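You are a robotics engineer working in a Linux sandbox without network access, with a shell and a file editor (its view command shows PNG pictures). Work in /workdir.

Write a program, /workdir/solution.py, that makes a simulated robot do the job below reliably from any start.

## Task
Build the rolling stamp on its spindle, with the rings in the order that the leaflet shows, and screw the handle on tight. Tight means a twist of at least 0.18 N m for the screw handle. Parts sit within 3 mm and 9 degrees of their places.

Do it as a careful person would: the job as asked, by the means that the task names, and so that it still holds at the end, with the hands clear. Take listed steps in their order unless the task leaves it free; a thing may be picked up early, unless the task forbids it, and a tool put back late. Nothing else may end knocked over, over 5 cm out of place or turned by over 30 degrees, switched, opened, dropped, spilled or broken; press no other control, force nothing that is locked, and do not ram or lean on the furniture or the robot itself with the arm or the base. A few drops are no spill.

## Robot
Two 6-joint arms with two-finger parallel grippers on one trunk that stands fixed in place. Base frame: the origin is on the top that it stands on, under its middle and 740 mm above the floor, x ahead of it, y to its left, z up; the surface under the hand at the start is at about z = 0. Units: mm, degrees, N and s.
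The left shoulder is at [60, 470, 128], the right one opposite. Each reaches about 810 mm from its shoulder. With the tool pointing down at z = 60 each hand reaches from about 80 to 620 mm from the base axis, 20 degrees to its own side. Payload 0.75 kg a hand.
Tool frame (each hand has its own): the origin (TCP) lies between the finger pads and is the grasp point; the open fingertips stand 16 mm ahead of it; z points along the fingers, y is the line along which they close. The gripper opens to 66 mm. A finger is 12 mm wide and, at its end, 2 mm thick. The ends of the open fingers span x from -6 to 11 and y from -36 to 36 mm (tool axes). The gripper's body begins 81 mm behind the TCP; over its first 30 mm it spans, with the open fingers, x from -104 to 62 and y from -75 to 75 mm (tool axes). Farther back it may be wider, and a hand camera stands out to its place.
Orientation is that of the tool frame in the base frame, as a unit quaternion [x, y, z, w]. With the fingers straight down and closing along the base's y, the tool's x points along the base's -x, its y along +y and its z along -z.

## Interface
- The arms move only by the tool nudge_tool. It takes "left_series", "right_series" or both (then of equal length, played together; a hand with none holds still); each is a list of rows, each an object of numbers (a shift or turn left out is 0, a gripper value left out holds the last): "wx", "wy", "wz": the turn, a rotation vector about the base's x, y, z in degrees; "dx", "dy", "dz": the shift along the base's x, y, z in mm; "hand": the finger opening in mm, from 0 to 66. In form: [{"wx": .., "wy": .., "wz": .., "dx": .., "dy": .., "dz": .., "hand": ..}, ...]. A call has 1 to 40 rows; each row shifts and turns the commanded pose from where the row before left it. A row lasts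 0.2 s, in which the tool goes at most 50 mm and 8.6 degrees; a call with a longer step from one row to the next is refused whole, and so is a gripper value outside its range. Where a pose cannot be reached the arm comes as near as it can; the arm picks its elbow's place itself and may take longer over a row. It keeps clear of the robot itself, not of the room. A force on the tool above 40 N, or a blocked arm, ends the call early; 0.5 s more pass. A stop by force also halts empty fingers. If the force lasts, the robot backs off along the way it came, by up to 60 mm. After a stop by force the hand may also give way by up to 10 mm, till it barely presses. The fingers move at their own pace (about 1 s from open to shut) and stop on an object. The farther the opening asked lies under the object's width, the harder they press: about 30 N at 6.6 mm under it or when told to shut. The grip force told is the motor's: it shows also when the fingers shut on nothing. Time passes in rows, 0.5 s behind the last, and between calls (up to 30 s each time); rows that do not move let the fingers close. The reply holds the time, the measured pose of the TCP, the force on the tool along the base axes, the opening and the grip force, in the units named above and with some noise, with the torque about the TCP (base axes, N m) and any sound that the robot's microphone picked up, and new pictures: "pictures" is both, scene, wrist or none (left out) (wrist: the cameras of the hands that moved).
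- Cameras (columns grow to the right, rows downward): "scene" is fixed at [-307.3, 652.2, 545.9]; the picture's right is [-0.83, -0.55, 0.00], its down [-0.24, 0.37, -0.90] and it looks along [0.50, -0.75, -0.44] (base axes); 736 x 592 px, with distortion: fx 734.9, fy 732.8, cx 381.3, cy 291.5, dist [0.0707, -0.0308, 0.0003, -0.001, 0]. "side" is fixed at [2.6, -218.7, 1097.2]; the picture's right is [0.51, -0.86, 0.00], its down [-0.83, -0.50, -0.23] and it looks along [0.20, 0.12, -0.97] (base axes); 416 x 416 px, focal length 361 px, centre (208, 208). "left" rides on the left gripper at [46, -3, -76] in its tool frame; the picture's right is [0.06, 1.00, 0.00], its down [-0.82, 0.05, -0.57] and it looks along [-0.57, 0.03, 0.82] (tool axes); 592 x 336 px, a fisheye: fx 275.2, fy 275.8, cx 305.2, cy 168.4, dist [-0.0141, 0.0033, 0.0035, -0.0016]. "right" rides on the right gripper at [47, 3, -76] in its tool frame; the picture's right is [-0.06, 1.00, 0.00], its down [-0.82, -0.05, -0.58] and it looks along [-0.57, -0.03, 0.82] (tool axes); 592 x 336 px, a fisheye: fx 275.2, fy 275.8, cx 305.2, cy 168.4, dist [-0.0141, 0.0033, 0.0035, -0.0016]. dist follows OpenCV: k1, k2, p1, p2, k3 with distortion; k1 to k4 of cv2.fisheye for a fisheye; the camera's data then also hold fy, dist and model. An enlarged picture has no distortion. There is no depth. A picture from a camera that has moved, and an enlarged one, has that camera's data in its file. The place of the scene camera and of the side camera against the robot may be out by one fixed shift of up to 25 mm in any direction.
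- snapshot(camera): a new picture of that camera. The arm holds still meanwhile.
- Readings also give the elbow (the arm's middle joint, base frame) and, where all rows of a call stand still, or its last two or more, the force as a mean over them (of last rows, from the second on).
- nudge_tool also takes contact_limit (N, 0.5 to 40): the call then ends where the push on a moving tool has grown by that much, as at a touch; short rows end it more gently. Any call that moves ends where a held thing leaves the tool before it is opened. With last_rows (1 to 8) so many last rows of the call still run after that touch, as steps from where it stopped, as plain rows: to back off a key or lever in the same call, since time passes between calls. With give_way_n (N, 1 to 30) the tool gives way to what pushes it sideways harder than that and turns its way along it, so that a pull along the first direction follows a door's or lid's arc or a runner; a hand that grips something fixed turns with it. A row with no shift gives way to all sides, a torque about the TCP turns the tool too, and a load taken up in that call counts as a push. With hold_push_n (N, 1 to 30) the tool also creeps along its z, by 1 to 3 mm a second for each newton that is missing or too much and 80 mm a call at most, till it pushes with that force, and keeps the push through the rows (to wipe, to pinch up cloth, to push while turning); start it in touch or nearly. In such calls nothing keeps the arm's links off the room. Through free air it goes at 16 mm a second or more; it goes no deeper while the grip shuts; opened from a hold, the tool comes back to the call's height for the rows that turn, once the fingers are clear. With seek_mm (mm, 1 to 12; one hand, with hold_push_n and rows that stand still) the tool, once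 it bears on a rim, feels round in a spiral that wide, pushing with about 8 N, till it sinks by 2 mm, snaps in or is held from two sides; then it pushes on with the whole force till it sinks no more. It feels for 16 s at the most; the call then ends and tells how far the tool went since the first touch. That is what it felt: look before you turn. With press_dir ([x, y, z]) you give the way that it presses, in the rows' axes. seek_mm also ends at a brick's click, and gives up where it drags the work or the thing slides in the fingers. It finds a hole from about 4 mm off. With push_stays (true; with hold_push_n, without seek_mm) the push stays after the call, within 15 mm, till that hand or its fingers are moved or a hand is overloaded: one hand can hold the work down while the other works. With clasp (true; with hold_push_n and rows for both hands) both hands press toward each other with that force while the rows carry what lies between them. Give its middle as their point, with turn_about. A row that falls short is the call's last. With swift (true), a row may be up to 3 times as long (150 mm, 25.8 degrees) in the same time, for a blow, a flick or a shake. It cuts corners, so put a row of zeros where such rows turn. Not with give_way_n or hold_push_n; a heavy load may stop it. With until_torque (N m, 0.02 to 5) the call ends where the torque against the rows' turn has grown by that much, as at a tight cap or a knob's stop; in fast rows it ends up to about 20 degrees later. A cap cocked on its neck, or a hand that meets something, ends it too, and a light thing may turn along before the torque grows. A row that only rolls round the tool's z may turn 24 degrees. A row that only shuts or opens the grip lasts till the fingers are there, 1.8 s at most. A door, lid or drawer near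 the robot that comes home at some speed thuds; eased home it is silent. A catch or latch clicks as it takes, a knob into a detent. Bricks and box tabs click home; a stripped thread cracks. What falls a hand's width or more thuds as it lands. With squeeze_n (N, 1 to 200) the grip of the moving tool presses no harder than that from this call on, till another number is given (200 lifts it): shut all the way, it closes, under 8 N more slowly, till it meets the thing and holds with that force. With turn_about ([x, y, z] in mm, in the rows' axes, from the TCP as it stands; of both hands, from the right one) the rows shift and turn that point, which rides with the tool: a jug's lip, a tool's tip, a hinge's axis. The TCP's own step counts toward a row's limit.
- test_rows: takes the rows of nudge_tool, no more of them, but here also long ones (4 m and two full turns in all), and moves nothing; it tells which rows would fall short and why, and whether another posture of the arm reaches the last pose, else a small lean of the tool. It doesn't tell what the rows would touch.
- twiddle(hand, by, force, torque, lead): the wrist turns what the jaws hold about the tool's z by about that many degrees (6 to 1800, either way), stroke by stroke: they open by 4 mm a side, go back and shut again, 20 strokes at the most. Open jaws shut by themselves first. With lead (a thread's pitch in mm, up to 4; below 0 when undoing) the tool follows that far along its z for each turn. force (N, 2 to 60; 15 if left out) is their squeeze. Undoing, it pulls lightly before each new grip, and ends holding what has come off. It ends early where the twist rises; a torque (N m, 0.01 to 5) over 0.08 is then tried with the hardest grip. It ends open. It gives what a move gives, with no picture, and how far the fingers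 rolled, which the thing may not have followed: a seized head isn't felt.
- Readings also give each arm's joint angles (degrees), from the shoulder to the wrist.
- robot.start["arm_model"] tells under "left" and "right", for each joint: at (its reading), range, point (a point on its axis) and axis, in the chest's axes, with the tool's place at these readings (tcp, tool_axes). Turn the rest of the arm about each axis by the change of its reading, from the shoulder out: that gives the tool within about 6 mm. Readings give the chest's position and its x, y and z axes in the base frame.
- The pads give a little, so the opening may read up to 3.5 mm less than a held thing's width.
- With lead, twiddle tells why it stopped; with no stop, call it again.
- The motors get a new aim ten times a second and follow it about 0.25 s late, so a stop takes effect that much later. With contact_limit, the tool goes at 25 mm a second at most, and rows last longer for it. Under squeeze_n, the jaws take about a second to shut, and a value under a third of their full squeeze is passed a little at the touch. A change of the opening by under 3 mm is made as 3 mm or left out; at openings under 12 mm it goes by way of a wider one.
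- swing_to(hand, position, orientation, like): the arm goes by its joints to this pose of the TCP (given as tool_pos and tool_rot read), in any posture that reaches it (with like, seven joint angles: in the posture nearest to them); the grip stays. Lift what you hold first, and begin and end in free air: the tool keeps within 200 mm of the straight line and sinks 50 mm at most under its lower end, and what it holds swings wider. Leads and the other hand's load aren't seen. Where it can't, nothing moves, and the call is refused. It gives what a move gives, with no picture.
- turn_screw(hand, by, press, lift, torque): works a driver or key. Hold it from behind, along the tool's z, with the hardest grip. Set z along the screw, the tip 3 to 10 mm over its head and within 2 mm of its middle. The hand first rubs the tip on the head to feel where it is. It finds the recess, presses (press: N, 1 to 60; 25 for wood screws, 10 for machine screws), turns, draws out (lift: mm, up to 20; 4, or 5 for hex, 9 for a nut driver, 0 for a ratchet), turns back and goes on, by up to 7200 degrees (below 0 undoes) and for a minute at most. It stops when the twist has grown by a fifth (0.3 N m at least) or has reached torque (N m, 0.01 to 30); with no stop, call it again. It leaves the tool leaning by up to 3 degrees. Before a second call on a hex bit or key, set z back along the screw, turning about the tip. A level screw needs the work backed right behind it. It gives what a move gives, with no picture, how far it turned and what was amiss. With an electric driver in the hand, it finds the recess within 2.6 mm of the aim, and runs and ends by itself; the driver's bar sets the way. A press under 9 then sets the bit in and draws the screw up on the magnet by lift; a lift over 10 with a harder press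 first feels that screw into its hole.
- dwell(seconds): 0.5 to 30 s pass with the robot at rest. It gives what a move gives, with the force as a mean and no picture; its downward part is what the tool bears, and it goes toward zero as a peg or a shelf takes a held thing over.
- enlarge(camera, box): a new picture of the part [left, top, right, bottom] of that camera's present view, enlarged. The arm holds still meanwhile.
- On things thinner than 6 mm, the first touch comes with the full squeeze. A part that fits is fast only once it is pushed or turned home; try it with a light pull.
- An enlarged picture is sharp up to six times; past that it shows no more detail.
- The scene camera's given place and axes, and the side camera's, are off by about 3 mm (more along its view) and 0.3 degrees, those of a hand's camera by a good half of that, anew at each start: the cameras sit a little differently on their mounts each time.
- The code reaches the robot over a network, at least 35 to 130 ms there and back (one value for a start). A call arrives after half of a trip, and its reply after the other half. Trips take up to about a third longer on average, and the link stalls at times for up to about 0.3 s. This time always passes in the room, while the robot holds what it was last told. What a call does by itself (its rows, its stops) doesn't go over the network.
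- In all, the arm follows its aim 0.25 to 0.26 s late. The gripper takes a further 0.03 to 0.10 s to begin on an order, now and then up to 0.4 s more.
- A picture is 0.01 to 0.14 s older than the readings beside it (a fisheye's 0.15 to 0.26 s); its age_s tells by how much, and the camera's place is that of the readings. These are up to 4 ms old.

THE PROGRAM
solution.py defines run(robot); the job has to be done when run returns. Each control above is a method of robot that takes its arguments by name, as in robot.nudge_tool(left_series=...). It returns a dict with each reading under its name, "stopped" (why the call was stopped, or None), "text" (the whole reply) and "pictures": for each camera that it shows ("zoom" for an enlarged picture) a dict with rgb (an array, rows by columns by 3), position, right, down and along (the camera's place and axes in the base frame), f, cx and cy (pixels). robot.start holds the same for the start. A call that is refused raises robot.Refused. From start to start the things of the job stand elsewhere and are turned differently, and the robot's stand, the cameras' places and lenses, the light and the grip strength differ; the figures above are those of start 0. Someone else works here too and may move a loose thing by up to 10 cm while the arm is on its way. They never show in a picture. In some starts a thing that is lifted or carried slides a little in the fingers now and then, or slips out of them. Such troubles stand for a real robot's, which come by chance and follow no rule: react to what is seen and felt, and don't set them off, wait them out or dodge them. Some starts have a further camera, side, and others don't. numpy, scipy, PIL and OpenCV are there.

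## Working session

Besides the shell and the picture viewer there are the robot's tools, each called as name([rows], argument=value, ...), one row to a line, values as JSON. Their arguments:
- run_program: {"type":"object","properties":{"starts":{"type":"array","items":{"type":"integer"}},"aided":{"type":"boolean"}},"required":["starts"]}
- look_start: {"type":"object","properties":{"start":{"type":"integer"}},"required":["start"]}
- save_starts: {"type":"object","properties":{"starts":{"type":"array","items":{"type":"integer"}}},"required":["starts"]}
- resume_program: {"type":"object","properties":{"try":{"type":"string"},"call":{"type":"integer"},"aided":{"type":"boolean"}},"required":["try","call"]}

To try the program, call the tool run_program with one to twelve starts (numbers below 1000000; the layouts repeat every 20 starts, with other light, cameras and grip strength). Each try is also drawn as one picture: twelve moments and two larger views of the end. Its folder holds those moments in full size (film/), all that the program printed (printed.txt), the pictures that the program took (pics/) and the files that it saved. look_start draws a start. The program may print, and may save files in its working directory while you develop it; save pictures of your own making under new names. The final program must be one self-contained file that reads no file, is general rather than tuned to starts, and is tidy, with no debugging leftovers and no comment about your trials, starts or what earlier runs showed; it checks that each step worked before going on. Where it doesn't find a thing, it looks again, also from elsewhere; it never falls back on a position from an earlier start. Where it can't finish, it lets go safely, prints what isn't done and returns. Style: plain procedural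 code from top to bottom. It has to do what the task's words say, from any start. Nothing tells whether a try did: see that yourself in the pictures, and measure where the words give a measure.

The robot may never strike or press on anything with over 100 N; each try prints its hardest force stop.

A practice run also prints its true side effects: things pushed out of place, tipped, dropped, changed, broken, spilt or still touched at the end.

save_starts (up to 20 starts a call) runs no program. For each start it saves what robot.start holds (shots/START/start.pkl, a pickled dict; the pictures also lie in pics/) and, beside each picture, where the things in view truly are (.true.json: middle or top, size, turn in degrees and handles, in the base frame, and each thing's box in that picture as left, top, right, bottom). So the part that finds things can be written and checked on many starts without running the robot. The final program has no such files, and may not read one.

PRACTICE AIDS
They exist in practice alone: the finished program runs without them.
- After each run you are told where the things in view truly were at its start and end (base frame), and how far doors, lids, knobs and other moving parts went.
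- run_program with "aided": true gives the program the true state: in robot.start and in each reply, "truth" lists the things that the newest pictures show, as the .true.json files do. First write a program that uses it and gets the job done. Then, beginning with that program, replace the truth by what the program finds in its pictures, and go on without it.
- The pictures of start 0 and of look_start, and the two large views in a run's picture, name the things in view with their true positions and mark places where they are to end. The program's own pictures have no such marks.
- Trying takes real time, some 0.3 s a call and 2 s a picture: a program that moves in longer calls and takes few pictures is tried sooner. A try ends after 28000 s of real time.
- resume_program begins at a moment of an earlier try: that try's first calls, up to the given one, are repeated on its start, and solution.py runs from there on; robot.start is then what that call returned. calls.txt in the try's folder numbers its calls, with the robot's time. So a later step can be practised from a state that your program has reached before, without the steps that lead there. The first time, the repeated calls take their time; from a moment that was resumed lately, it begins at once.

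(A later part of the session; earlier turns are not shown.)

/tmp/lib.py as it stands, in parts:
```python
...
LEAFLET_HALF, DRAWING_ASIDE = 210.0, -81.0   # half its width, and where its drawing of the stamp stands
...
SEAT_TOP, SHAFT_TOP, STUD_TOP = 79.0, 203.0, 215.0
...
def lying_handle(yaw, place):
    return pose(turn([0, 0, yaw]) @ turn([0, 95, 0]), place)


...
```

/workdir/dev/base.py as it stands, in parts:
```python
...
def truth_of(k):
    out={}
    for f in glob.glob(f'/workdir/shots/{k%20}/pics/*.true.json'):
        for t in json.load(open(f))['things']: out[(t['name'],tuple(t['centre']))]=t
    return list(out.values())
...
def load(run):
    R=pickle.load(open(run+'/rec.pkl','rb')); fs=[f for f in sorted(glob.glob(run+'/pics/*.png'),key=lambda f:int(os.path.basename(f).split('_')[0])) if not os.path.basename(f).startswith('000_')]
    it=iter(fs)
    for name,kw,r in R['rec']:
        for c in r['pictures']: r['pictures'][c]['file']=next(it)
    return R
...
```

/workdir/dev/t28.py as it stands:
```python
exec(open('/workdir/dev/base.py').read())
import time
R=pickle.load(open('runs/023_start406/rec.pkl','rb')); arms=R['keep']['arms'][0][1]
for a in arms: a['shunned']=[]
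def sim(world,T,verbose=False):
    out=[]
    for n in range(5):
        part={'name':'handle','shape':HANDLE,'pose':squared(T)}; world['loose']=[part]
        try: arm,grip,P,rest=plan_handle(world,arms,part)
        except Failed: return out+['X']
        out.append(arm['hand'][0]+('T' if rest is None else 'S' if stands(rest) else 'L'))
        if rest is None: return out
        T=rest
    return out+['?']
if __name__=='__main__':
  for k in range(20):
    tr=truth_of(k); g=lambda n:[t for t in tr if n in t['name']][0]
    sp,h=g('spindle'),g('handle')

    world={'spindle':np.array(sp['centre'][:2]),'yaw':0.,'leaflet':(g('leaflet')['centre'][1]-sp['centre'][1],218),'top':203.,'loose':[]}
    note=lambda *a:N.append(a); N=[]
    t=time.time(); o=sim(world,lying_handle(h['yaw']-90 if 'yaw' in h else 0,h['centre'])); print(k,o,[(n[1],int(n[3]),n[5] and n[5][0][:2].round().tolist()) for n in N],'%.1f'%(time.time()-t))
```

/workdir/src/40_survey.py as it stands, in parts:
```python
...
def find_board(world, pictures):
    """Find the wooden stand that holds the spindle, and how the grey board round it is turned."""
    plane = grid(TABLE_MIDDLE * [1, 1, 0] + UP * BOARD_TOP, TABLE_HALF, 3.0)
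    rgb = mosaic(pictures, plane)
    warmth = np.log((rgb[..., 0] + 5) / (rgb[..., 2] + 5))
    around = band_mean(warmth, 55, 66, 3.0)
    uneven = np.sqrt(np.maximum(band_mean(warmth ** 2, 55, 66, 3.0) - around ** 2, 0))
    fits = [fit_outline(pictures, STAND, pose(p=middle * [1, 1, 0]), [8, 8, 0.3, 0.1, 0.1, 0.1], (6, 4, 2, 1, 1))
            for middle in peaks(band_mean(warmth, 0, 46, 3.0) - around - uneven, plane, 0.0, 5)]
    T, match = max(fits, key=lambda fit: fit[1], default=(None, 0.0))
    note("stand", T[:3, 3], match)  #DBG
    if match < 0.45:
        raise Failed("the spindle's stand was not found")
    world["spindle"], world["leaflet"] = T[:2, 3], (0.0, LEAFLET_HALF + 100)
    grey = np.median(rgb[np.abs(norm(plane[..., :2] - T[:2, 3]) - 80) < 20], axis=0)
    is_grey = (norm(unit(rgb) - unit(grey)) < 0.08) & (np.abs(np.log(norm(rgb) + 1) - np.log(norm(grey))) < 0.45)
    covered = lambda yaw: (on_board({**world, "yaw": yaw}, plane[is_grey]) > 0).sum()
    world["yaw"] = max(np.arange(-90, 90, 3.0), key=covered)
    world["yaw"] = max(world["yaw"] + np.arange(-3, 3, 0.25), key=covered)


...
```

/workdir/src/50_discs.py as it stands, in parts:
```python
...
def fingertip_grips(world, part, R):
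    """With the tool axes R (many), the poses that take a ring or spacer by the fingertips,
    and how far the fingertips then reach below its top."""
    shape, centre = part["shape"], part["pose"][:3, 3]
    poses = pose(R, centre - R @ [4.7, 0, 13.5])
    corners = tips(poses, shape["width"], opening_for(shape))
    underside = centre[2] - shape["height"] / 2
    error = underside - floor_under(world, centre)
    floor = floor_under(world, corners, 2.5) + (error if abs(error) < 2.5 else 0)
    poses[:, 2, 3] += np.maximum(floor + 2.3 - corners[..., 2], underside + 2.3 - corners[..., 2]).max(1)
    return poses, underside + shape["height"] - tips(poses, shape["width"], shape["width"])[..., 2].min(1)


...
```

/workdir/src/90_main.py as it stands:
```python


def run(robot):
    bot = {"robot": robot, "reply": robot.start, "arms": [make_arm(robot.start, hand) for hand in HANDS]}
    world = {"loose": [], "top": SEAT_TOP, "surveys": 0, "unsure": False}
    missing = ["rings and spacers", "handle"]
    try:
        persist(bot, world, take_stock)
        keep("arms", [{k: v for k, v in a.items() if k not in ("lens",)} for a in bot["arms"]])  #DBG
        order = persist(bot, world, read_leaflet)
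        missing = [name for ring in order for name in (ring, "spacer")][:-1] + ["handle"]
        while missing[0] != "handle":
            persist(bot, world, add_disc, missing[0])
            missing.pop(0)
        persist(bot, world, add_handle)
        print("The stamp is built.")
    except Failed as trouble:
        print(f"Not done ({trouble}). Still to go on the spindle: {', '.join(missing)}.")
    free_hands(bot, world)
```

run_program(starts=[500,502,503,504,505,507,510,511,514,515,518,519])

```text
start 500: the program ran to its end; ended at 842 s after 494 calls; force stops 0; side effects: none; picture: runs/026_start500/film.png
truly, at the start (base frame, mm): red stamp ring middle [235.0, 255.0, 16.0], turned -90.0 degrees; white spacer middle [155.0, -120.0, 13.0], turned 90.0 degrees; blue stamp ring middle [155.0, 160.0, 16.0], turned -73.0 degrees; white spacer middle [141.0, -234.0, 13.0], turned -42.0 degrees; yellow stamp ring middle [345.0, 339.0, 16.0], turned -9.0 degrees; white spacer middle [235.0, -120.0, 13.0], turned 90.0 degrees; green stamp ring middle [235.0, 160.0, 16.0], turned -39.0 degrees; white spacer middle [-19.0, -99.0, 4.0], turned 100.0 degrees; orange stamp ring middle [155.0, 255.0, 16.0], turned -22.0 degrees; white spacer middle [358.0, 71.0, 13.0], turned -32.0 degrees; purple stamp ring middle [359.0, 209.0, 16.0], turned -67.0 degrees; screw handle middle [350.0, -283.0, 27.0], turned -75.0 degrees; stamp spindle middle [225.0, 20.0, 114.0], turned -90.0 degrees; rolling stamp work board middle [265.0, 20.0, 25.0], turned -90.0 degrees; rolling stamp leaflet middle [546.0, 8.0, 133.0], turned -90.0 degrees
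truly, at the end (base frame, mm): red stamp ring middle [225.0, 20.0, 86.0], turned 146.0 degrees; white spacer middle [226.0, 20.0, 119.0], turned 106.0 degrees; blue stamp ring middle [226.0, 20.0, 108.0], turned -94.0 degrees; white spacer middle [226.0, 20.0, 163.0], turned 71.0 degrees; yellow stamp ring middle [225.0, 20.0, 130.0], turned -154.0 degrees; white spacer middle [225.0, 20.0, 141.0], turned -36.0 degrees; green stamp ring middle [225.0, 20.0, 152.0], turned 85.0 degrees; white spacer middle [225.0, 20.0, 185.0], turned 115.0 degrees; orange stamp ring middle [225.0, 20.0, 174.0], turned 85.0 degrees; white spacer middle [225.0, 20.0, 97.0], turned -14.0 degrees; purple stamp ring middle [225.0, 20.0, 196.0], turned 26.0 degrees; screw handle middle [225.0, 20.0, 236.0], turned 14.0 degrees
The handle is tight, with 0.39 N m.
The stamp is built.

start 502: the program ran to its end; ended at 792 s after 469 calls; force stops 0; side effects: none; picture: runs/026_start502/film.png
truly, at the start (base frame, mm): red stamp ring middle [235.0, 255.0, 16.0], turned -90.0 degrees; white spacer middle [155.0, -120.0, 13.0], turned 90.0 degrees; blue stamp ring middle [155.0, 160.0, 16.0], turned -73.0 degrees; white spacer middle [257.0, -246.0, 13.0], turned -93.0 degrees; yellow stamp ring middle [356.0, 296.0, 16.0], turned 140.0 degrees; white spacer middle [235.0, -120.0, 13.0], turned 90.0 degrees; green stamp ring middle [235.0, 160.0, 16.0], turned -39.0 degrees; white spacer middle [-44.0, -166.0, 4.0], turned -103.0 degrees; orange stamp ring middle [155.0, 255.0, 16.0], turned -22.0 degrees; white spacer middle [391.0, -19.0, 13.0], turned 168.0 degrees; purple stamp ring middle [358.0, 149.0, 16.0], turned -125.0 degrees; screw handle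 middle [377.0, -257.0, 27.0], turned 35.0 degrees; stamp spindle middle [225.0, 20.0, 114.0], turned -90.0 degrees; rolling stamp work board middle [265.0, 20.0, 25.0], turned -90.0 degrees; rolling stamp leaflet middle [540.0, 20.0, 133.0], turned -90.0 degrees
truly, at the end (base frame, mm): red stamp ring middle [225.0, 20.0, 86.0], turned 146.0 degrees; white spacer middle [225.0, 21.0, 97.0], turned 107.0 degrees; blue stamp ring middle [225.0, 20.0, 108.0], turned -94.0 degrees; white spacer middle [226.0, 20.0, 185.0], turned 45.0 degrees; yellow stamp ring middle [225.0, 20.0, 130.0], turned -34.0 degrees; white spacer middle [225.0, 19.0, 119.0], turned -34.0 degrees; green stamp ring middle [225.0, 20.0, 152.0], turned 86.0 degrees; white spacer middle [225.0, 20.0, 141.0], turned 93.0 degrees; orange stamp ring middle [225.0, 20.0, 174.0], turned 86.0 degrees; white spacer middle [225.0, 20.0, 163.0], turned 124.0 degrees; purple stamp ring middle [225.0, 20.0, 196.0], turned 85.0 degrees; screw handle middle [225.0, 20.0, 236.0], turned 30.0 degrees
The handle is tight, with 0.37 N m.
The stamp is built.

start 503: the program ran to its end; ended at 965 s after 570 calls; force stops 0; side effects: none; picture: runs/026_start503/film.png
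truly, at the start (base frame, mm): red stamp ring middle [235.0, 255.0, 16.0], turned -90.0 degrees; white spacer middle [155.0, -120.0, 13.0], turned 90.0 degrees; blue stamp ring middle [155.0, 160.0, 16.0], turned -73.0 degrees; white spacer middle [155.0, -215.0, 13.0], turned 90.0 degrees; yellow stamp ring middle [379.0, 288.0, 16.0], turned -116.0 degrees; white spacer middle [235.0, -120.0, 13.0], turned 90.0 degrees; green stamp ring middle [235.0, 160.0, 16.0], turned -39.0 degrees; white spacer middle [98.0, -227.0, 10.0], turned 28.0 degrees; orange stamp ring middle [142.0, 314.0, 16.0], turned 115.0 degrees; white spacer middle [336.0, 69.0, 13.0], turned 20.0 degrees; purple stamp ring middle [342.0, 163.0, 16.0], turned -91.0 degrees; screw handle middle [367.0, -245.0, 27.0], turned -3.0 degrees; stamp spindle middle [225.0, 20.0, 114.0], turned -90.0 degrees; rolling stamp work board middle [265.0, 20.0, 25.0], turned -90.0 degrees; rolling stamp leaflet middle [547.0, 3.0, 133.0], turned -91.0 degrees
truly, at the end (base frame, mm): red stamp ring middle [225.0, 20.0, 86.0], turned 147.0 degrees; white spacer middle [226.0, 20.0, 97.0], turned 107.0 degrees; blue stamp ring middle [225.0, 20.0, 108.0], turned -93.0 degrees; white spacer middle [226.0, 20.0, 119.0], turned -34.0 degrees; yellow stamp ring middle [225.0, 20.0, 130.0], turned 87.0 degrees; white spacer middle [226.0, 20.0, 141.0], turned -176.0 degrees; green stamp ring middle [225.0, 20.0, 152.0], turned 87.0 degrees; white spacer middle [225.0, 19.0, 185.0], turned 103.0 degrees; orange stamp ring middle [225.0, 20.0, 174.0], turned -154.0 degrees; white spacer middle [225.0, 20.0, 163.0], turned 99.0 degrees; purple stamp ring middle [225.0, 20.0, 196.0], turned 26.0 degrees; screw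 handle middle [225.0, 20.0, 236.0], turned -31.0 degrees
Trouble: the blue slipped out of the fingers.
The handle is tight, with 0.38 N m.
The stamp is built.

start 504: the program ran to its end; ended at 1083 s after 620 calls; force stops 0; side effects: none; picture: runs/026_start504/film.png
truly, at the start (base frame, mm): red stamp ring middle [235.0, 205.0, 16.0], turned -90.0 degrees; white spacer middle [155.0, -170.0, 13.0], turned 90.0 degrees; blue stamp ring middle [155.0, 110.0, 16.0], turned -73.0 degrees; white spacer middle [155.0, -265.0, 13.0], turned 90.0 degrees; yellow stamp ring middle [352.0, 245.0, 16.0], turned 43.0 degrees; white spacer middle [54.0, -173.0, 4.0], turned 165.0 degrees; green stamp ring middle [235.0, 110.0, 16.0], turned -39.0 degrees; white spacer middle [35.0, -243.0, 4.0], turned -147.0 degrees; orange stamp ring middle [9.0, 256.0, 7.0], turned -72.0 degrees; white spacer middle [394.0, -189.0, 13.0], turned -133.0 degrees; purple stamp ring middle [354.0, 79.0, 16.0], turned 39.0 degrees; screw handle middle [405.0, -286.0, 27.0], turned -168.0 degrees; stamp spindle middle [225.0, -30.0, 114.0], turned -90.0 degrees; rolling stamp work board middle [265.0, -30.0, 25.0], turned -90.0 degrees; rolling stamp leaflet middle [541.0, -17.0, 133.0], turned -91.0 degrees
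truly, at the end (base frame, mm): red stamp ring middle [225.0, -30.0, 86.0], turned 146.0 degrees; white spacer middle [225.0, -30.0, 119.0], turned -154.0 degrees; blue stamp ring middle [225.0, -30.0, 108.0], turned 145.0 degrees; white spacer middle [225.0, -30.0, 163.0], turned -14.0 degrees; yellow stamp ring middle [225.0, -30.0, 130.0], turned -94.0 degrees; white spacer middle [225.0, -30.0, 97.0], turned 177.0 degrees; green stamp ring middle [225.0, -30.0, 152.0], turned -154.0 degrees; white spacer middle [225.0, -30.0, 141.0], turned 67.0 degrees; orange stamp ring middle [225.0, -30.0, 174.0], turned -154.0 degrees; white spacer middle [225.0, -29.0, 185.0], turned -26.0 degrees; purple stamp ring middle [225.0, -30.0, 196.0], turned 26.0 degrees; screw handle middle [225.0, -30.0, 236.0], turned -11.0 degrees
Trouble: the fingers missed the red.
Trouble: there is no way to grip the handle.
Trouble: there is no way to grip the handle.
The handle is tight, with 0.37 N m.
The stamp is built.

start 505: the program ran to its end; ended at 958 s after 545 calls; force stops 0; side effects: none; picture: runs/026_start505/film.png
truly, at the start (base frame, mm): red stamp ring middle [235.0, 255.0, 16.0], turned -90.0 degrees; white spacer middle [155.0, -120.0, 13.0], turned 90.0 degrees; blue stamp ring middle [155.0, 160.0, 16.0], turned -73.0 degrees; white spacer middle [69.0, -195.0, 4.0], turned 17.0 degrees; yellow stamp ring middle [313.0, 347.0, 16.0], turned -35.0 degrees; white spacer middle [235.0, -120.0, 13.0], turned 90.0 degrees; green stamp ring middle [235.0, 160.0, 16.0], turned -39.0 degrees; white spacer middle [262.0, -233.0, 13.0], turned 170.0 degrees; orange stamp ring middle [155.0, 255.0, 16.0], turned -22.0 degrees; white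 spacer middle [363.0, -15.0, 13.0], turned 88.0 degrees; purple stamp ring middle [336.0, 64.0, 16.0], turned -98.0 degrees; screw handle middle [376.0, -234.0, 27.0], turned 140.0 degrees; stamp spindle middle [225.0, 20.0, 114.0], turned -90.0 degrees; rolling stamp work board middle [265.0, 20.0, 25.0], turned -90.0 degrees; rolling stamp leaflet middle [540.0, 20.0, 133.0], turned -90.0 degrees
truly, at the end (base frame, mm): red stamp ring middle [225.0, 20.0, 86.0], turned 24.0 degrees; white spacer middle [226.0, 20.0, 119.0], turned 104.0 degrees; blue stamp ring middle [225.0, 20.0, 108.0], turned -96.0 degrees; white spacer middle [225.0, 20.0, 185.0], turned -138.0 degrees; yellow stamp ring middle [225.0, 20.0, 130.0], turned 145.0 degrees; white spacer middle [225.0, 20.0, 97.0], turned -37.0 degrees; green stamp ring middle [225.0, 20.0, 152.0], turned 85.0 degrees; white spacer middle [225.0, 20.0, 141.0], turned -54.0 degrees; orange stamp ring middle [225.0, 20.0, 174.0], turned 85.0 degrees; white spacer middle [225.0, 21.0, 163.0], turned 103.0 degrees; purple stamp ring middle [225.0, 20.0, 196.0], turned -36.0 degrees; screw handle middle [225.0, 20.0, 236.0], turned -150.0 degrees
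Trouble: no way to grip the spacer.
The handle is tight, with 0.39 N m.
The stamp is built.

start 507: the program ran to its end; ended at 839 s after 507 calls; force stops 0; side effects: none; picture: runs/026_start507/film.png
truly, at the start (base frame, mm): red stamp ring middle [335.0, 255.0, 16.0], turned -90.0 degrees; white spacer middle [255.0, -120.0, 13.0], turned 90.0 degrees; blue stamp ring middle [255.0, 160.0, 16.0], turned -73.0 degrees; white spacer middle [103.0, -212.0, 4.0], turned -80.0 degrees; yellow stamp ring middle [451.0, 283.0, 16.0], turned 84.0 degrees; white spacer middle [335.0, -120.0, 13.0], turned 90.0 degrees; green stamp ring middle [335.0, 160.0, 16.0], turned -39.0 degrees; white spacer middle [128.0, -121.0, 4.0], turned 85.0 degrees; orange stamp ring middle [255.0, 255.0, 16.0], turned -22.0 degrees; white spacer middle [468.0, 90.0, 13.0], turned -126.0 degrees; purple stamp ring middle [469.0, 185.0, 16.0], turned 66.0 degrees; screw handle middle [377.0, -273.0, 27.0], turned -111.0 degrees; stamp spindle middle [325.0, 20.0, 114.0], turned -90.0 degrees; rolling stamp work board middle [365.0, 20.0, 25.0], turned -90.0 degrees; rolling stamp leaflet middle [649.0, 39.0, 133.0], turned -90.0 degrees
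truly, at the end (base frame, mm): red stamp ring middle [325.0, 20.0, 86.0], turned 29.0 degrees; white spacer middle [326.0, 20.0, 97.0], turned 112.0 degrees; blue stamp ring middle [326.0, 20.0, 108.0], turned 149.0 degrees; white spacer middle [326.0, 20.0, 163.0], turned 28.0 degrees; yellow stamp ring middle [326.0, 20.0, 130.0], turned -91.0 degrees; white spacer middle [326.0, 20.0, 119.0], turned 87.0 degrees; green stamp ring middle [326.0, 20.0, 152.0], turned 91.0 degrees; white spacer middle [325.0, 20.0, 141.0], turned -56.0 degrees; orange stamp ring middle [326.0, 20.0, 174.0], turned -152.0 degrees; white spacer middle [326.0, 20.0, 185.0], turned -108.0 degrees; purple stamp ring middle [326.0, 20.0, 196.0], turned 148.0 degrees; screw handle middle [325.0, 20.0, 236.0], turned -89.0 degrees
The handle is tight, with 0.40 N m.
The stamp is built.

start 510: the program ran to its end; ended at 860 s after 533 calls; force stops 0; side effects: none; picture: runs/026_start510/film.png
truly, at the start (base frame, mm): red stamp ring middle [235.0, 255.0, 16.0], turned -90.0 degrees; white spacer middle [155.0, -120.0, 13.0], turned 90.0 degrees; blue stamp ring middle [155.0, 160.0, 16.0], turned -73.0 degrees; white spacer middle [100.0, -216.0, 11.0], turned 169.0 degrees; yellow stamp ring middle [395.0, 263.0, 16.0], turned -72.0 degrees; white spacer middle [235.0, -120.0, 13.0], turned 90.0 degrees; green stamp ring middle [235.0, 160.0, 16.0], turned -39.0 degrees; white spacer middle [16.0, -100.0, 4.0], turned -17.0 degrees; orange stamp ring middle [166.0, 325.0, 16.0], turned -71.0 degrees; white spacer middle [406.0, 31.0, 13.0], turned -127.0 degrees; purple stamp ring middle [350.0, 137.0, 16.0], turned -52.0 degrees; screw handle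 middle [293.0, -250.0, 27.0], turned -101.0 degrees; stamp spindle middle [225.0, 20.0, 114.0], turned -90.0 degrees; rolling stamp work board middle [265.0, 20.0, 25.0], turned -90.0 degrees; rolling stamp leaflet middle [540.0, 20.0, 133.0], turned -90.0 degrees
truly, at the end (base frame, mm): red stamp ring middle [225.0, 20.0, 86.0], turned 147.0 degrees; white spacer middle [225.0, 20.0, 97.0], turned 107.0 degrees; blue stamp ring middle [225.0, 20.0, 108.0], turned -94.0 degrees; white spacer middle [225.0, 20.0, 185.0], turned -112.0 degrees; yellow stamp ring middle [225.0, 20.0, 130.0], turned 147.0 degrees; white spacer middle [225.0, 20.0, 141.0], turned -34.0 degrees; green stamp ring middle [225.0, 20.0, 152.0], turned 87.0 degrees; white spacer middle [226.0, 20.0, 163.0], turned -104.0 degrees; orange stamp ring middle [226.0, 20.0, 174.0], turned 26.0 degrees; white spacer middle [226.0, 20.0, 119.0], turned -111.0 degrees; purple stamp ring middle [225.0, 20.0, 196.0], turned 147.0 degrees; screw handle middle [225.0, 20.0, 236.0], turned -47.0 degrees
The handle is tight, with 0.36 N m.
The stamp is built.

start 511: the program ran to its end; ended at 794 s after 469 calls; force stops 0; side effects: none; picture: runs/026_start511/film.png
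truly, at the start (base frame, mm): red stamp ring middle [285.0, 205.0, 16.0], turned -90.0 degrees; white spacer middle [205.0, -170.0, 13.0], turned 90.0 degrees; blue stamp ring middle [205.0, 110.0, 16.0], turned -73.0 degrees; white spacer middle [131.0, -248.0, 4.0], turned -46.0 degrees; yellow stamp ring middle [385.0, 196.0, 16.0], turned 175.0 degrees; white spacer middle [285.0, -170.0, 13.0], turned 90.0 degrees; green stamp ring middle [285.0, 110.0, 16.0], turned -39.0 degrees; white spacer middle [285.0, -265.0, 13.0], turned 90.0 degrees; orange stamp ring middle [205.0, 205.0, 16.0], turned -22.0 degrees; white spacer middle [445.0, 12.0, 13.0], turned -107.0 degrees; purple stamp ring middle [434.0, 105.0, 16.0], turned -102.0 degrees; screw handle middle [423.0, -311.0, 27.0], turned 19.0 degrees; stamp spindle middle [275.0, -30.0, 114.0], turned -90.0 degrees; rolling stamp work board middle [315.0, -30.0, 25.0], turned -90.0 degrees; rolling stamp leaflet middle [592.0, -14.0, 133.0], turned -89.0 degrees
truly, at the end (base frame, mm): red stamp ring middle [275.0, -30.0, 86.0], turned 26.0 degrees; white spacer middle [276.0, -30.0, 163.0], turned -33.0 degrees; blue stamp ring middle [275.0, -30.0, 108.0], turned -94.0 degrees; white spacer middle [275.0, -30.0, 185.0], turned -169.0 degrees; yellow stamp ring middle [275.0, -30.0, 130.0], turned -94.0 degrees; white spacer middle [275.0, -30.0, 119.0], turned -34.0 degrees; green stamp ring middle [275.0, -30.0, 152.0], turned -34.0 degrees; white spacer middle [275.0, -30.0, 141.0], turned -13.0 degrees; orange stamp ring middle [275.0, -30.0, 174.0], turned 86.0 degrees; white spacer middle [276.0, -29.0, 97.0], turned -85.0 degrees; purple stamp ring middle [275.0, -30.0, 196.0], turned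 -95.0 degrees; screw handle middle [275.0, -30.0, 236.0], turned 40.0 degrees
The handle is tight, with 0.40 N m.
The stamp is built.

start 514: the program ran to its end; ended at 796 s after 484 calls; force stops 0; side effects: none; picture: runs/026_start514/film.png
truly, at the start (base frame, mm): red stamp ring middle [235.0, 255.0, 16.0], turned -90.0 degrees; white spacer middle [155.0, -120.0, 13.0], turned 90.0 degrees; blue stamp ring middle [155.0, 160.0, 16.0], turned -73.0 degrees; white spacer middle [189.0, -229.0, 13.0], turned -80.0 degrees; yellow stamp ring middle [324.0, 356.0, 14.0], turned 164.0 degrees; white spacer middle [235.0, -120.0, 13.0], turned 90.0 degrees; green stamp ring middle [235.0, 160.0, 16.0], turned -39.0 degrees; white spacer middle [-27.0, -91.0, 4.0], turned -86.0 degrees; orange stamp ring middle [170.0, 333.0, 16.0], turned 135.0 degrees; white spacer middle [371.0, 78.0, 13.0], turned -156.0 degrees; purple stamp ring middle [393.0, 148.0, 16.0], turned -67.0 degrees; screw handle middle [299.0, -304.0, 24.0], turned 142.0 degrees; stamp spindle middle [225.0, 20.0, 114.0], turned -90.0 degrees; rolling stamp work board middle [265.0, 20.0, 25.0], turned -90.0 degrees; rolling stamp leaflet middle [545.0, 37.0, 133.0], turned -90.0 degrees
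truly, at the end (base frame, mm): red stamp ring middle [225.0, 20.0, 86.0], turned 146.0 degrees; white spacer middle [226.0, 20.0, 119.0], turned 105.0 degrees; blue stamp ring middle [225.0, 20.0, 108.0], turned -94.0 degrees; white spacer middle [225.0, 20.0, 163.0], turned 174.0 degrees; yellow stamp ring middle [225.0, 20.0, 130.0], turned 26.0 degrees; white spacer middle [225.0, 21.0, 141.0], turned -37.0 degrees; green stamp ring middle [225.0, 20.0, 152.0], turned 86.0 degrees; white spacer middle [224.0, 20.0, 185.0], turned -52.0 degrees; orange stamp ring middle [225.0, 20.0, 174.0], turned -154.0 degrees; white spacer middle [225.0, 21.0, 97.0], turned -144.0 degrees; purple stamp ring middle [225.0, 20.0, 196.0], turned 146.0 degrees; screw handle middle [225.0, 20.0, 236.0], turned 89.0 degrees
The handle is tight, with 0.43 N m.
The stamp is built.

start 515: the program ran to its end; ended at 830 s after 503 calls; force stops 0; side effects: none; picture: runs/026_start515/film.png
truly, at the start (base frame, mm): red stamp ring middle [235.0, 255.0, 16.0], turned -90.0 degrees; white spacer middle [155.0, -120.0, 13.0], turned 90.0 degrees; blue stamp ring middle [155.0, 160.0, 16.0], turned -73.0 degrees; white spacer middle [38.0, -226.0, 4.0], turned 76.0 degrees; yellow stamp ring middle [382.0, 257.0, 16.0], turned -45.0 degrees; white spacer middle [235.0, -120.0, 13.0], turned 90.0 degrees; green stamp ring middle [235.0, 160.0, 16.0], turned -39.0 degrees; white spacer middle [146.0, -239.0, 13.0], turned 130.0 degrees; orange stamp ring middle [131.0, 304.0, 16.0], turned 100.0 degrees; white spacer middle [410.0, -66.0, 13.0], turned -85.0 degrees; purple stamp ring middle [383.0, 153.0, 16.0], turned 113.0 degrees; screw handle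 middle [334.0, -297.0, 24.0], turned -164.0 degrees; stamp spindle middle [225.0, 20.0, 114.0], turned -90.0 degrees; rolling stamp work board middle [265.0, 20.0, 25.0], turned -90.0 degrees; rolling stamp leaflet middle [540.0, 20.0, 133.0], turned -90.0 degrees
truly, at the end (base frame, mm): red stamp ring middle [225.0, 20.0, 86.0], turned 148.0 degrees; white spacer middle [226.0, 20.0, 97.0], turned 107.0 degrees; blue stamp ring middle [225.0, 20.0, 108.0], turned -93.0 degrees; white spacer middle [226.0, 20.0, 141.0], turned -67.0 degrees; yellow stamp ring middle [225.0, 21.0, 130.0], turned -153.0 degrees; white spacer middle [226.0, 20.0, 119.0], turned 67.0 degrees; green stamp ring middle [225.0, 20.0, 152.0], turned 87.0 degrees; white spacer middle [226.0, 19.0, 163.0], turned -134.0 degrees; orange stamp ring middle [225.0, 20.0, 174.0], turned -152.0 degrees; white spacer middle [226.0, 19.0, 185.0], turned 12.0 degrees; purple stamp ring middle [225.0, 20.0, 196.0], turned -34.0 degrees; screw handle middle [225.0, 20.0, 236.0], turned -23.0 degrees
The handle is tight, with 0.36 N m.
The stamp is built.

start 518: the program ran to its end; ended at 979 s after 582 calls; force stops 0; side effects: none; picture: runs/026_start518/film.png
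truly, at the start (base frame, mm): red stamp ring middle [335.0, 255.0, 16.0], turned -90.0 degrees; white spacer middle [255.0, -120.0, 13.0], turned 90.0 degrees; blue stamp ring middle [255.0, 160.0, 16.0], turned -73.0 degrees; white spacer middle [283.0, -222.0, 13.0], turned 132.0 degrees; yellow stamp ring middle [478.0, 254.0, 16.0], turned -36.0 degrees; white spacer middle [335.0, -120.0, 13.0], turned 90.0 degrees; green stamp ring middle [335.0, 160.0, 16.0], turned -39.0 degrees; white spacer middle [145.0, -150.0, 4.0], turned -57.0 degrees; orange stamp ring middle [255.0, 255.0, 16.0], turned -22.0 degrees; white spacer middle [471.0, 176.0, 13.0], turned -75.0 degrees; purple stamp ring middle [445.0, 96.0, 16.0], turned 36.0 degrees; screw handle middle [417.0, -279.0, 27.0], turned -119.0 degrees; stamp spindle middle [325.0, 20.0, 114.0], turned -90.0 degrees; rolling stamp work board middle [365.0, 20.0, 25.0], turned -90.0 degrees; rolling stamp leaflet middle [640.0, 20.0, 133.0], turned -90.0 degrees
truly, at the end (base frame, mm): red stamp ring middle [325.0, 20.0, 86.0], turned 26.0 degrees; white spacer middle [324.0, 20.0, 119.0], turned 106.0 degrees; blue stamp ring middle [325.0, 20.0, 108.0], turned 147.0 degrees; white spacer middle [325.0, 21.0, 163.0], turned -91.0 degrees; yellow stamp ring middle [325.0, 20.0, 130.0], turned 28.0 degrees; white spacer middle [325.0, 21.0, 141.0], turned -33.0 degrees; green stamp ring middle [325.0, 20.0, 152.0], turned 86.0 degrees; white spacer middle [325.0, 20.0, 97.0], turned -40.0 degrees; orange stamp ring middle [325.0, 20.0, 174.0], turned 86.0 degrees; white spacer middle [325.0, 21.0, 185.0], turned -23.0 degrees; purple stamp ring middle [325.0, 20.0, 196.0], turned 85.0 degrees; screw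 handle middle [325.0, 20.0, 236.0], turned -23.0 degrees
The handle is tight, with 0.40 N m.
The stamp is built.

start 519: the program ran to its end; ended at 829 s after 478 calls; force stops 0; side effects: none; picture: runs/026_start519/film.png
truly, at the start (base frame, mm): red stamp ring middle [335.0, 155.0, 16.0], turned -90.0 degrees; white spacer middle [255.0, -220.0, 13.0], turned 90.0 degrees; blue stamp ring middle [255.0, 60.0, 16.0], turned -73.0 degrees; white spacer middle [133.0, -201.0, 4.0], turned 135.0 degrees; yellow stamp ring middle [375.0, 241.0, 16.0], turned 128.0 degrees; white spacer middle [335.0, -220.0, 13.0], turned 90.0 degrees; green stamp ring middle [335.0, 60.0, 16.0], turned -39.0 degrees; white spacer middle [335.0, -315.0, 13.0], turned 90.0 degrees; orange stamp ring middle [255.0, 155.0, 16.0], turned -22.0 degrees; white spacer middle [484.0, -109.0, 13.0], turned 179.0 degrees; purple stamp ring middle [456.0, 93.0, 16.0], turned 86.0 degrees; screw handle middle [422.0, -341.0, 27.0], turned -131.0 degrees; stamp spindle middle [325.0, -80.0, 114.0], turned -90.0 degrees; rolling stamp work board middle [365.0, -80.0, 25.0], turned -90.0 degrees; rolling stamp leaflet middle [640.0, -80.0, 133.0], turned -91.0 degrees
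truly, at the end (base frame, mm): red stamp ring middle [325.0, -80.0, 86.0], turned 26.0 degrees; white spacer middle [324.0, -81.0, 141.0], turned -154.0 degrees; blue stamp ring middle [325.0, -80.0, 108.0], turned -34.0 degrees; white spacer middle [325.0, -80.0, 119.0], turned -128.0 degrees; yellow stamp ring middle [325.0, -80.0, 130.0], turned -158.0 degrees; white spacer middle [326.0, -80.0, 97.0], turned -34.0 degrees; green stamp ring middle [325.0, -80.0, 152.0], turned -35.0 degrees; white spacer middle [325.0, -81.0, 185.0], turned -132.0 degrees; orange stamp ring middle [325.0, -80.0, 174.0], turned -34.0 degrees; white spacer middle [324.0, -80.0, 163.0], turned -144.0 degrees; purple stamp ring middle [326.0, -81.0, 196.0], turned 27.0 degrees; screw handle middle [325.0, -80.0, 236.0], turned 51.0 degrees; stamp spindle middle [325.0, -80.0, 114.0], turned -93.0 degrees; rolling stamp work board middle [365.0, -80.0, 25.0], turned -90.0 degrees
The handle is tight, with 0.45 N m.
The stamp is built.
```

```bash
cd /workdir && grep -E -B6 "TROUBLE the fingers missed" runs/026_start504/log.txt | cut -c1-200; grep -E "stock|handle|TROUBLE" runs/026_start504/log.txt | grep -v "held handle" | cut -c1-330 | tail -n +4; echo; grep -E -B3 -A6 "TROUBLE" runs/026_start505/log.txt | cut -c1-300; grep -E "stock|new place" runs/026_start505/log.txt | head -3| cut -c1-500
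```

```text
  52  119.3 leaflet aside (np.float64(8.80000000000004), 218.0)
  52  119.3 plan red left 4 [228.82 204.52  16.17] [-46.08  20.06 109.37 -18.83  76.15 150.08]
  56  126.1 close red 1.00 [-0.24 -0.89  0.28] 16.453236105416874 0.06691869150907974
  59  129.1    settled 1 [-0.93  0.46 -0.93]
  62  132.2    settled 2 [ 0.88 -0.08  0.42]
  63  134.0 shut red 0.0 [0.27 0.22 0.09]
  64  135.6 TROUBLE the fingers missed the red
  64  135.6 TROUBLE the fingers missed the red
 110  219.7 stock [('green', [229.0, 109.0, 16.0], 0), ('spacer', [388.0, -189.0, 13.0], 1), ('red', [202.0, 254.0, 16.0], 1), ('spacer', [150.0, -265.0, 13.0], 0), ('spacer', [149.0, -170.0, 13.0], 1), ('blue', [149.0, 109.0, 16.0], 0), ('spacer', [30.0, -243.0, 4.0], 1), ('yellow', [346.0, 245.0, 16.0], 0), ('orange', [3.0, 25
 110  219.7 handle spots [array([ 405., -301.,   24.]), array([ 51., 350.,  24.])] 0.97727275
 113  237.0 handle 0.81 1.91 [ 399.69 -286.68   27.47] 102.0 96.0
 409  665.3 handle 0.93 1.90 [ 400.03 -286.59   27.22] 102.0 96.0
 409  665.3 TROUBLE there is no way to grip the handle
 454  746.2 stock []
 454  746.2 handle spots [array([ 402., -301.,   24.]), array([252., -97.,  24.]), array([  9., 359.,  24.])] 0.96363634
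 457  760.7 handle 0.81 1.87 [ 399.52 -286.62   26.89] 102.0 96.1
 460  764.7 handle 0.91 1.90 [ 400.04 -286.72   27.24] 102.0 95.9
 460  764.7 TROUBLE there is no way to grip the handle
 505  845.3 stock []
 505  845.3 handle spots [array([ 402., -304.,   24.]), array([255., -94.,  24.]), array([ 96., 359.,  24.])] 0.97296864
 508  859.8 handle 0.85 1.88 [ 399.45 -286.32   27.26] 102.0 96.0
 511  863.7 handle 0.89 1.89 [ 399.88 -286.75   27.47] 102.0 96.0
 511  863.7 handle plan 84 right 8 [ 45.92  30.68  95.24 -33.4   81.64 137.22] (array([ 339.37, -270.16,   42.  ]), array([0., 0., 1.]))
 514  870.1 handle close 0.87 [ 0.38 -0.67 -0.99] [-4.33 19.1  -2.27]
 520  877.5 shut handle 24.8 [-0.31 -0.66 -1.27]
 532  896.9 handle 0.88 2.31 [ 337.   -269.14   42.23] 158.0 0.2
 532  896.9 handle plan 0 right 0 [ 36.23   8.68 118.4   -0.04  52.96  35.8 ] None
 535  903.9 handle close 0.94 [-0.16  0.55  0.18] [ 0.03 -0.34  0.09]
 547  916.1 shut handle 25.1 [0.4  0.31 0.5 ]

 302  489.6 down orange 47.8 of 46.5 (48.0) [-1.34  0.12] [0.8, -1.9, 5.3] 49.0
 305  492.6 seated orange 0.88 [ 0.45 -0.33 -0.42] 0.04541132827622442 [ 23.75   0.79 210.39]
 305  492.6 plan spacer left inf [  -6.01 -244.63    1.17] [-94.86  71.28  11.22   0.05  97.31 -94.86]
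 305  492.6 TROUBLE no way to grip the spacer
 350  572.9 stand [224.48  24.06   0.26] 0.6145926589077887
 350  572.9 stock [('purple', [335.0, 69.0, 16.0], 0), ('spacer', [-5.0, -244.0, 4.0], 1)]
 350  572.9 handle spots [array([ 375., -232.,   24.])] 1.0
 353  589.3 handle 0.93 2.42 [ 376.31 -228.21   27.65] 51.0 95.3
 353  589.3 plan spacer right 4 [  -5.47 -244.3     3.96] [  85.25    4.79  135.17   28.09   61.54 -143.04]
 357  596.8 close spacer 1.00 [-0.28 -1.17 -0.41] 3.5476376598387933 0.1548807081419546
  44   80.4 stock [('green', [233.0, 164.0, 16.0], 2), ('spacer', [235.0, -116.0, 13.0], 1), ('orange', [153.0, 258.0, 16.0], 0), ('spacer', [362.0, -10.0, 13.0], 1), ('purple', [335.0, 69.0, 16.0], 0), ('red', [232.0, 259.0, 16.0], 1), ('spacer', [70.0, -192.0, 4.0], 1), ('spacer', [263.0, -229.0, 13.0], 1), ('spacer', [155.0, -116.0, 13.0], 1), ('yellow', [310.0, 351.0, 16.0], 1), ('blue', [153.0, 163.0, 16.0], 0)]
 201  345.5 new place spacer [  -6.01 -244.63    1.17] 10.729957 1.0
 350  572.9 stock [('purple', [335.0, 69.0, 16.0], 0), ('spacer', [-5.0, -244.0, 4.0], 1)]
```

```bash
cd /workdir && python3 dev/stat.py "runs/026_*" | cut -c1-200; grep -c NARROW runs/026_*/log.txt | tr '\n' ' '; for r in runs/026_*; do echo -n "${r: -3} "; grep "handle plan" $r/log.txt | awk '{printf "%s/%s/%s ", $5,$6,$7}'; grep -c lowered $r/log.txt; done
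```

```text
026_start500 close min 0.07 maxd 2.1 | held n11 min 0.85 d 2.0 r 2 | tip 0.24 d 1.3 | down n11 short 2.5 | seat 0.67 z 1.5 | hh 0.77 d 2.4 | flats n9 z -2.8 2.3 strokes 8
026_start502 close min 0.95 maxd 1.4 | held n11 min 0.87 d 2.9 r 1 | tip 0.67 d 1.3 | down n11 short 2.8 | seat 0.80 z 1.4 | hh 0.83 d 2.4 | flats n9 z -4.3 2.2 strokes 8
026_start503 close min 0.08 maxd 4.0 | held n11 min 0.86 d 3.6 r 55 | tip 0.65 d 1.7 | down n11 short 2.5 | seat 0.17 z 0.9 | hh 0.80 d 2.0 | flats n9 z -4.5 2.5 strokes 8
026_start504 close min 0.93 maxd 1.3 | held n13 min 0.79 d 2.9 r 18 | tip 0.67 d 1.2 | down n12 short 9.3 | seat 0.78 z 1.1 | hh 0.82 d 2.2 | flats n9 z -3.4 1.6 strokes 8
026_start505 close min 0.39 maxd 1.7 | held n12 min 0.85 d 3.9 r 4 | tip 0.78 d 1.3 | down n12 short 3.6 | seat 0.77 z 1.3 | hh 0.73 d 1.9 | flats n9 z -1.4 3.4 strokes 8
026_start507 close min 0.97 maxd 2.3 | held n11 min 0.93 d 2.3 r 2 | tip 0.72 d 2.2 | down n11 short 2.6 | seat 0.77 z 0.8 | hh 0.75 d 3.0 | flats n22 z -13.1 9.7 strokes 8
026_start510 close min 0.94 maxd 1.6 | held n11 min 0.88 d 2.3 r 1 | tip 0.64 d 1.7 | down n11 short 2.6 | seat 0.77 z 0.8 | hh 0.76 d 2.3 | flats n10 z -2.9 5.4 strokes 8
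026_start511 close min 0.91 maxd 1.8 | held n11 min 0.94 d 2.0 r 1 | tip 0.58 d 2.1 | down n11 short 1.7 | seat 0.75 z 0.8 | hh 0.72 d 2.6 | flats n9 z -4.8 2.4 strokes 8
026_start514 close min 0.95 maxd 1.6 | held n13 min 0.83 d 3.5 r 17 | tip 0.72 d 1.4 | down n12 short 53.3 | seat 0.78 z 1.3 | hh 0.73 d 2.8 | flats n12 z -5.0 3.4 strokes 8
026_start515 close min 0.94 maxd 2.0 | held n11 min 0.84 d 2.4 r 1 | tip 0.45 d 2.0 | down n11 short 3.1 | seat 0.75 z 0.9 | hh 0.71 d 2.3 | flats n9 z -2.9 2.4 strokes 8
026_start518 close min 0.96 maxd 2.4 | held n11 min 0.90 d 2.3 r 1 | tip 0.64 d 2.0 | down n11 short 6.0 | seat 0.78 z 1.1 | hh 0.80 d 2.8 | flats n17 z -12.9 7.9 strokes 9
026_start519 close min 0.95 maxd 1.4 | held n14 min 0.91 d 3.7 r 2 | tip 0.71 d 1.5 | down n14 short 90.5 | seat 0.83 z 1.4 | hh 0.76 d 4.1 | flats n9 z -2.2 2.6 strokes 8
runs/026_start500/log.txt:0 runs/026_start502/log.txt:0 runs/026_start503/log.txt:0 runs/026_start504/log.txt:0 runs/026_start505/log.txt:0 runs/026_start507/log.txt:0 runs/026_start510/log.txt:0 runs/026_start511/log.txt:0 runs/026_start514/log.txt:0 runs/026_start515/log.txt:0 runs/026_start518/log.txt:0 runs/026_start519/log.txt:0 500 86/right/9 1/left/0 3
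502 52/right/4 0/left/0 1
503 56/right/4 0/left/0 2
504 84/right/8 0/right/0 1
505 89/right/13 49/left/9 0/left/0 1
507 60/right/6 0/left/0 2
510 55/right/6 0/left/0 3
511 49/right/4 0/right/0 2
514 52/right/7 0/left/0 1
515 50/right/4 0/left/0 0/left/0 1
518 60/right/6 0/left/0 5
519 51/right/6 0/right/0 1
```

```bash
cd /workdir && grep -E "lowered|sought|depth|tip " runs/026_start518/log.txt | tail -16 | cut -c1-170; grep -E "flats|stroke|tighten|on spindle" runs/026_start507/log.txt | cut -c1-150
```

```text
 362  553.7 tip 0.81 [ 0.67 -0.07 -0.18] [-0.05 -0.05 -0.  ]
 427  669.5 tip 0.71 [-1.08 -1.73 -0.07] [-0.01 -0.1  -0.31]
 435  680.8 lowered -0.7 [-0.29  1.21  0.73] [-7.6, 12.0, 4.2] 3.2623173305586017
 436  680.8 depth -0.5
 442  690.2 tip 0.64 [ 0.09  0.3  -0.05] [ 0.03  0.1  -0.12]
 456  707.2 lowered 0.1 [-3.29  1.15 -0.07] [-7.1, 12.3, -5.0] 2.4101838693083657
 457  707.2 depth 0.0
 462  715.8 tip 0.93 [ 0.38 -1.71 -0.12] [-0.14  0.21  0.02]
 476  731.4 lowered 0.9 [-1.35  1.34 -0.9 ] [0.9, -1.7, 2.7] 3.2216349572709886
 477  731.4 depth -0.6
 484  741.7 tip 0.68 [-0.7  -1.71 -0.08] [-0.   -0.09  0.02]
 498  757.1 lowered -5.0 [-2.89  2.22  4.98] [-0.6, 1.5, 0.6] 2.8450678729136927
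 499  757.1 depth -4.6
 503  764.2 tip 0.69 [-0.31 -0.25 -0.07] [ 0.    0.11 -0.17]
 512  776.5 lowered 5.9 [ 0.34  0.6  -5.86] [1.0, -4.6, 1.7] 2.6709863472266386
 513  776.5 depth 6.0
 440  659.8    flats [  1.56  -0.45 -11.96] [  35.2 -149.4]
 441  660.7    flats [ -0.04  -0.06 -11.75] [  35.  -149.7]
 442  661.7    flats [-0.68  0.87 -5.46] [  34.  -149.7]
 445  677.4 stroke 299 False 0.04 25.3 [-2.75  2.27 29.52] [3.8, -6.1, 1.1]
 447  682.5    flats [-0.62  1.89  3.95] [  32.8 -150.2]
 448  683.5    flats [-0.64  1.93  9.73] [  32.1 -150.7]
 449  684.4    flats [-0.45  1.33  8.92] [  32.  -150.8]
 450  685.4    flats [ 0.06 -0.84  5.05] [  32.4 -150.5]
 453  698.6 stroke 300 False 0.07 24.9 [-0.41  1.   34.87] [2.3, -3.5, 4.4]
 455  703.7    flats [  1.74  -2.06 -11.46] [  35.1 -149.8]
 456  704.7    flats [  1.37  -1.22 -13.07] [  35.7 -150.4]
 457  705.7    flats [  0.78  -0.33 -11.97] [  35.7 -150.4]
 458  706.6    flats [-0.43  0.94 -8.84] [  35.2 -150.5]
 459  707.6    flats [-0.79  1.64 -0.23] [  33.7 -150.6]
 462  722.3 stroke 299 False 0.09 24.9 [-3.57  4.09 40.18] [-13.7, 19.6, -17.1]
 464  727.4    flats [-1.13  0.76  8.17] [  32.5 -150.5]
 465  728.4    flats [-0.8   0.29  6.61] [  33.1 -151.2]
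 466  729.3    flats [-0.22 -0.22  5.14] [  32.8 -151.3]
 469  744.2 stroke 301 False -0.02 24.9 [-1.13  2.37 34.9 ] [-3.0, 3.7, -0.1]
 471  749.4    flats [0.37 0.55 5.26] [  33.4 -150.1]
 472  750.3    flats [ 1.48 -1.23  2.39] [  33.8 -150.4]
 475  765.7 stroke 300 False 0.08 24.9 [-0.4   1.22 32.35] [1.1, -0.9, 2.9]
 477  770.9    flats [ 0.33  0.03 -0.07] [  35.  -149.9]
 480  785.4 stroke 300 False 0.02 25.3 [-1.06  1.47 30.56] [-0.6, 2.5, 0.7]
 482  790.5    flats [ 1.46 -0.41 -4.14] [  35.9 -150. ]
 483  791.4    flats [ 0.68  0.31 -3.94] [  36.3 -150.4]
 486  805.5 stroke 299 False 0.03 25.3 [-1.67  1.45 31.9 ] [2.4, -2.3, 2.4]
 488  810.6    flats [-0.04  0.77  0.13] [  35.7 -150.4]
 490  817.7 stroke 85 True -0.09 25.1 [-1.22  2.1  31.18] [3.0, -4.4, 3.7]
 493  821.5    flats [ 0.06 -0.63 -0.34] [35.8 -6.2]
 495  824.0    tighten 0.08 24.9 -4.0
 496  825.2    tighten 0.19 24.9 -2.1
 497  826.3    tighten 0.26 24.9 0.4
 498  827.5    tighten 0.35 24.9 2.7
 499  828.7    tighten 0.40 24.9 4.9
 504  834.0 on spindle 0.87 [ 1.54  0.52 -0.17] 0.06561031572517462
```

```bash
cd /workdir && grep -h SOUND runs/02[1-6]*/log.txt | cut -c13-120 | sort | uniq -c; python3 - <<'EOF'
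def sub(f,a,b,n=1):
    s=open(f).read(); assert s.count(a)==n,(f,a,s.count(a)); open(f,'w').write(s.replace(a,b))
sub('src/40_survey.py','''    world["spindle"], world["leaflet"] = T[:2, 3], (0.0, LEAFLET_HALF + 100)
''','''    world["spindle"] = T[:2, 3]
''')
sub('src/90_main.py','''    world = {"loose": [], "top": SEAT_TOP, "surveys": 0, "unsure": False}
''','''    world = {
        "loose": [],                           # the parts that lie about, each with its name, shape and pose
        "top": SEAT_TOP,                       # the height of what is on the spindle
        "leaflet": (0.0, LEAFLET_HALF + 100),  # its middle along the board, and how far to keep off that
        "surveys": 0,
        "unsure": False,                       # whether the next part has been brought to the spindle
    }
''')
sub('src/50_discs.py','(error if abs(error) < 2.5 else 0)','(error if -5 < error < 2.5 else 0)')
EOF
cat > dev/t31.py <<'EOF'
exec(open('/workdir/dev/t28.py').read().split("if __name__")[0])
import sys
rng=np.random.default_rng(int(sys.argv[1]))
A=[pickle.load(open(f,'rb'))['keep']['arms'][0][1] for f in sorted(glob.glob('runs/026*/rec.pkl'))]
for k in range(int(sys.argv[1]),20,2):
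    tr=truth_of(k); g=lambda n:[t for t in tr if n in t['name']][0]
    sp,h=g('spindle'),g('handle'); res=[]
    for n in range(8):
        arms=A[rng.integers(len(A))]; off=np.r_[rng.normal(0,3,2),0]
        world={'spindle':np.array(sp['centre'][:2])+off[:2],'yaw':rng.normal(0,0.7),'leaflet':(g('leaflet')['centre'][1]-sp['centre'][1]+rng.normal(0,6),218),'top':203.,'loose':[]}
        note=lambda *a:N.append(a); N=[]
        o=sim(world,lying_handle(h['yaw']-90+rng.normal(0,2),np.array(h['centre'])+off+np.r_[rng.normal(0,1,2),0])); res.append(''.join(x[-1] for x in o)+(N[0][1] if N else ''))
    print(k,res,flush=True)
EOF
(OMP_NUM_THREADS=1 python3 dev/t31.py 0 > /tmp/mc0.txt 2>&1 &) ; OMP_NUM_THREADS=1 python3 dev/t31.py 1 > /tmp/mc1.txt 2>&1; sleep 15; cat /tmp/mc0.txt /tmp/mc1.txt | sort -n
```

```text
      1 SOUND ['heard: thud']
0 ['ST86', 'ST81', 'ST86', 'ST82', 'ST88', 'LST89', 'ST84', 'LST89']
1 ['LST91', 'LST91', 'LST91', 'LST91', 'LST91', 'LST91', 'LST91', 'LST91']
2 ['ST51', 'ST51', 'ST51', 'ST51', 'ST51', 'ST51', 'ST51', 'ST51']
3 ['ST55', 'ST55', 'ST55', 'ST55', 'ST56', 'ST55', 'ST56', 'ST55']
4 ['LST86', 'LST86', 'LST86', 'LST90', 'ST78', 'ST69', 'ST51', 'ST71']
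5 ['LST89', 'LST89', 'LST89', 'LST89', 'LST89', 'LST89', 'LST90', 'LST89']
6 ['ST65', 'ST67', 'ST63', 'ST64', 'ST65', 'ST64', 'ST64', 'ST63']
7 ['ST59', 'ST61', 'ST61', 'ST61', 'ST60', 'ST60', 'ST61', 'ST60']
8 ['ST50', 'ST50', 'ST50', 'ST50', 'ST51', 'ST50', 'ST50', 'ST50']
9 ['ST47', 'ST47', 'ST47', 'ST47', 'ST47', 'ST47', 'ST47', 'ST47']
10 ['ST56', 'ST56', 'ST55', 'ST56', 'ST55', 'ST56', 'ST56', 'ST55']
11 ['ST48', 'ST49', 'ST48', 'ST48', 'ST48', 'ST48', 'ST48', 'ST48']
12 ['ST55', 'ST55', 'ST55', 'ST55', 'ST55', 'ST55', 'ST55', 'ST55']
13 ['LST87', 'LST87', 'LST87', 'LST87', 'ST78', 'LST87', 'ST76', 'LST87']
14 ['ST53', 'ST53', 'ST53', 'ST53', 'ST53', 'ST53', 'ST53', 'ST53']
15 ['ST52', 'ST51', 'ST52', 'ST51', 'ST52', 'ST51', 'ST52', 'ST51']
16 ['ST55', 'ST55', 'ST55', 'ST54', 'ST56', 'ST55', 'ST55', 'ST54']
17 ['ST48', 'ST48', 'ST48', 'ST48', 'ST48', 'ST48', 'ST48', 'ST48']
18 ['ST60', 'ST60', 'ST59', 'ST60', 'ST61', 'ST59', 'ST60', 'ST60']
19 ['ST51', 'ST51', 'ST51', 'ST51', 'ST51', 'ST51', 'ST50', 'ST51']
```

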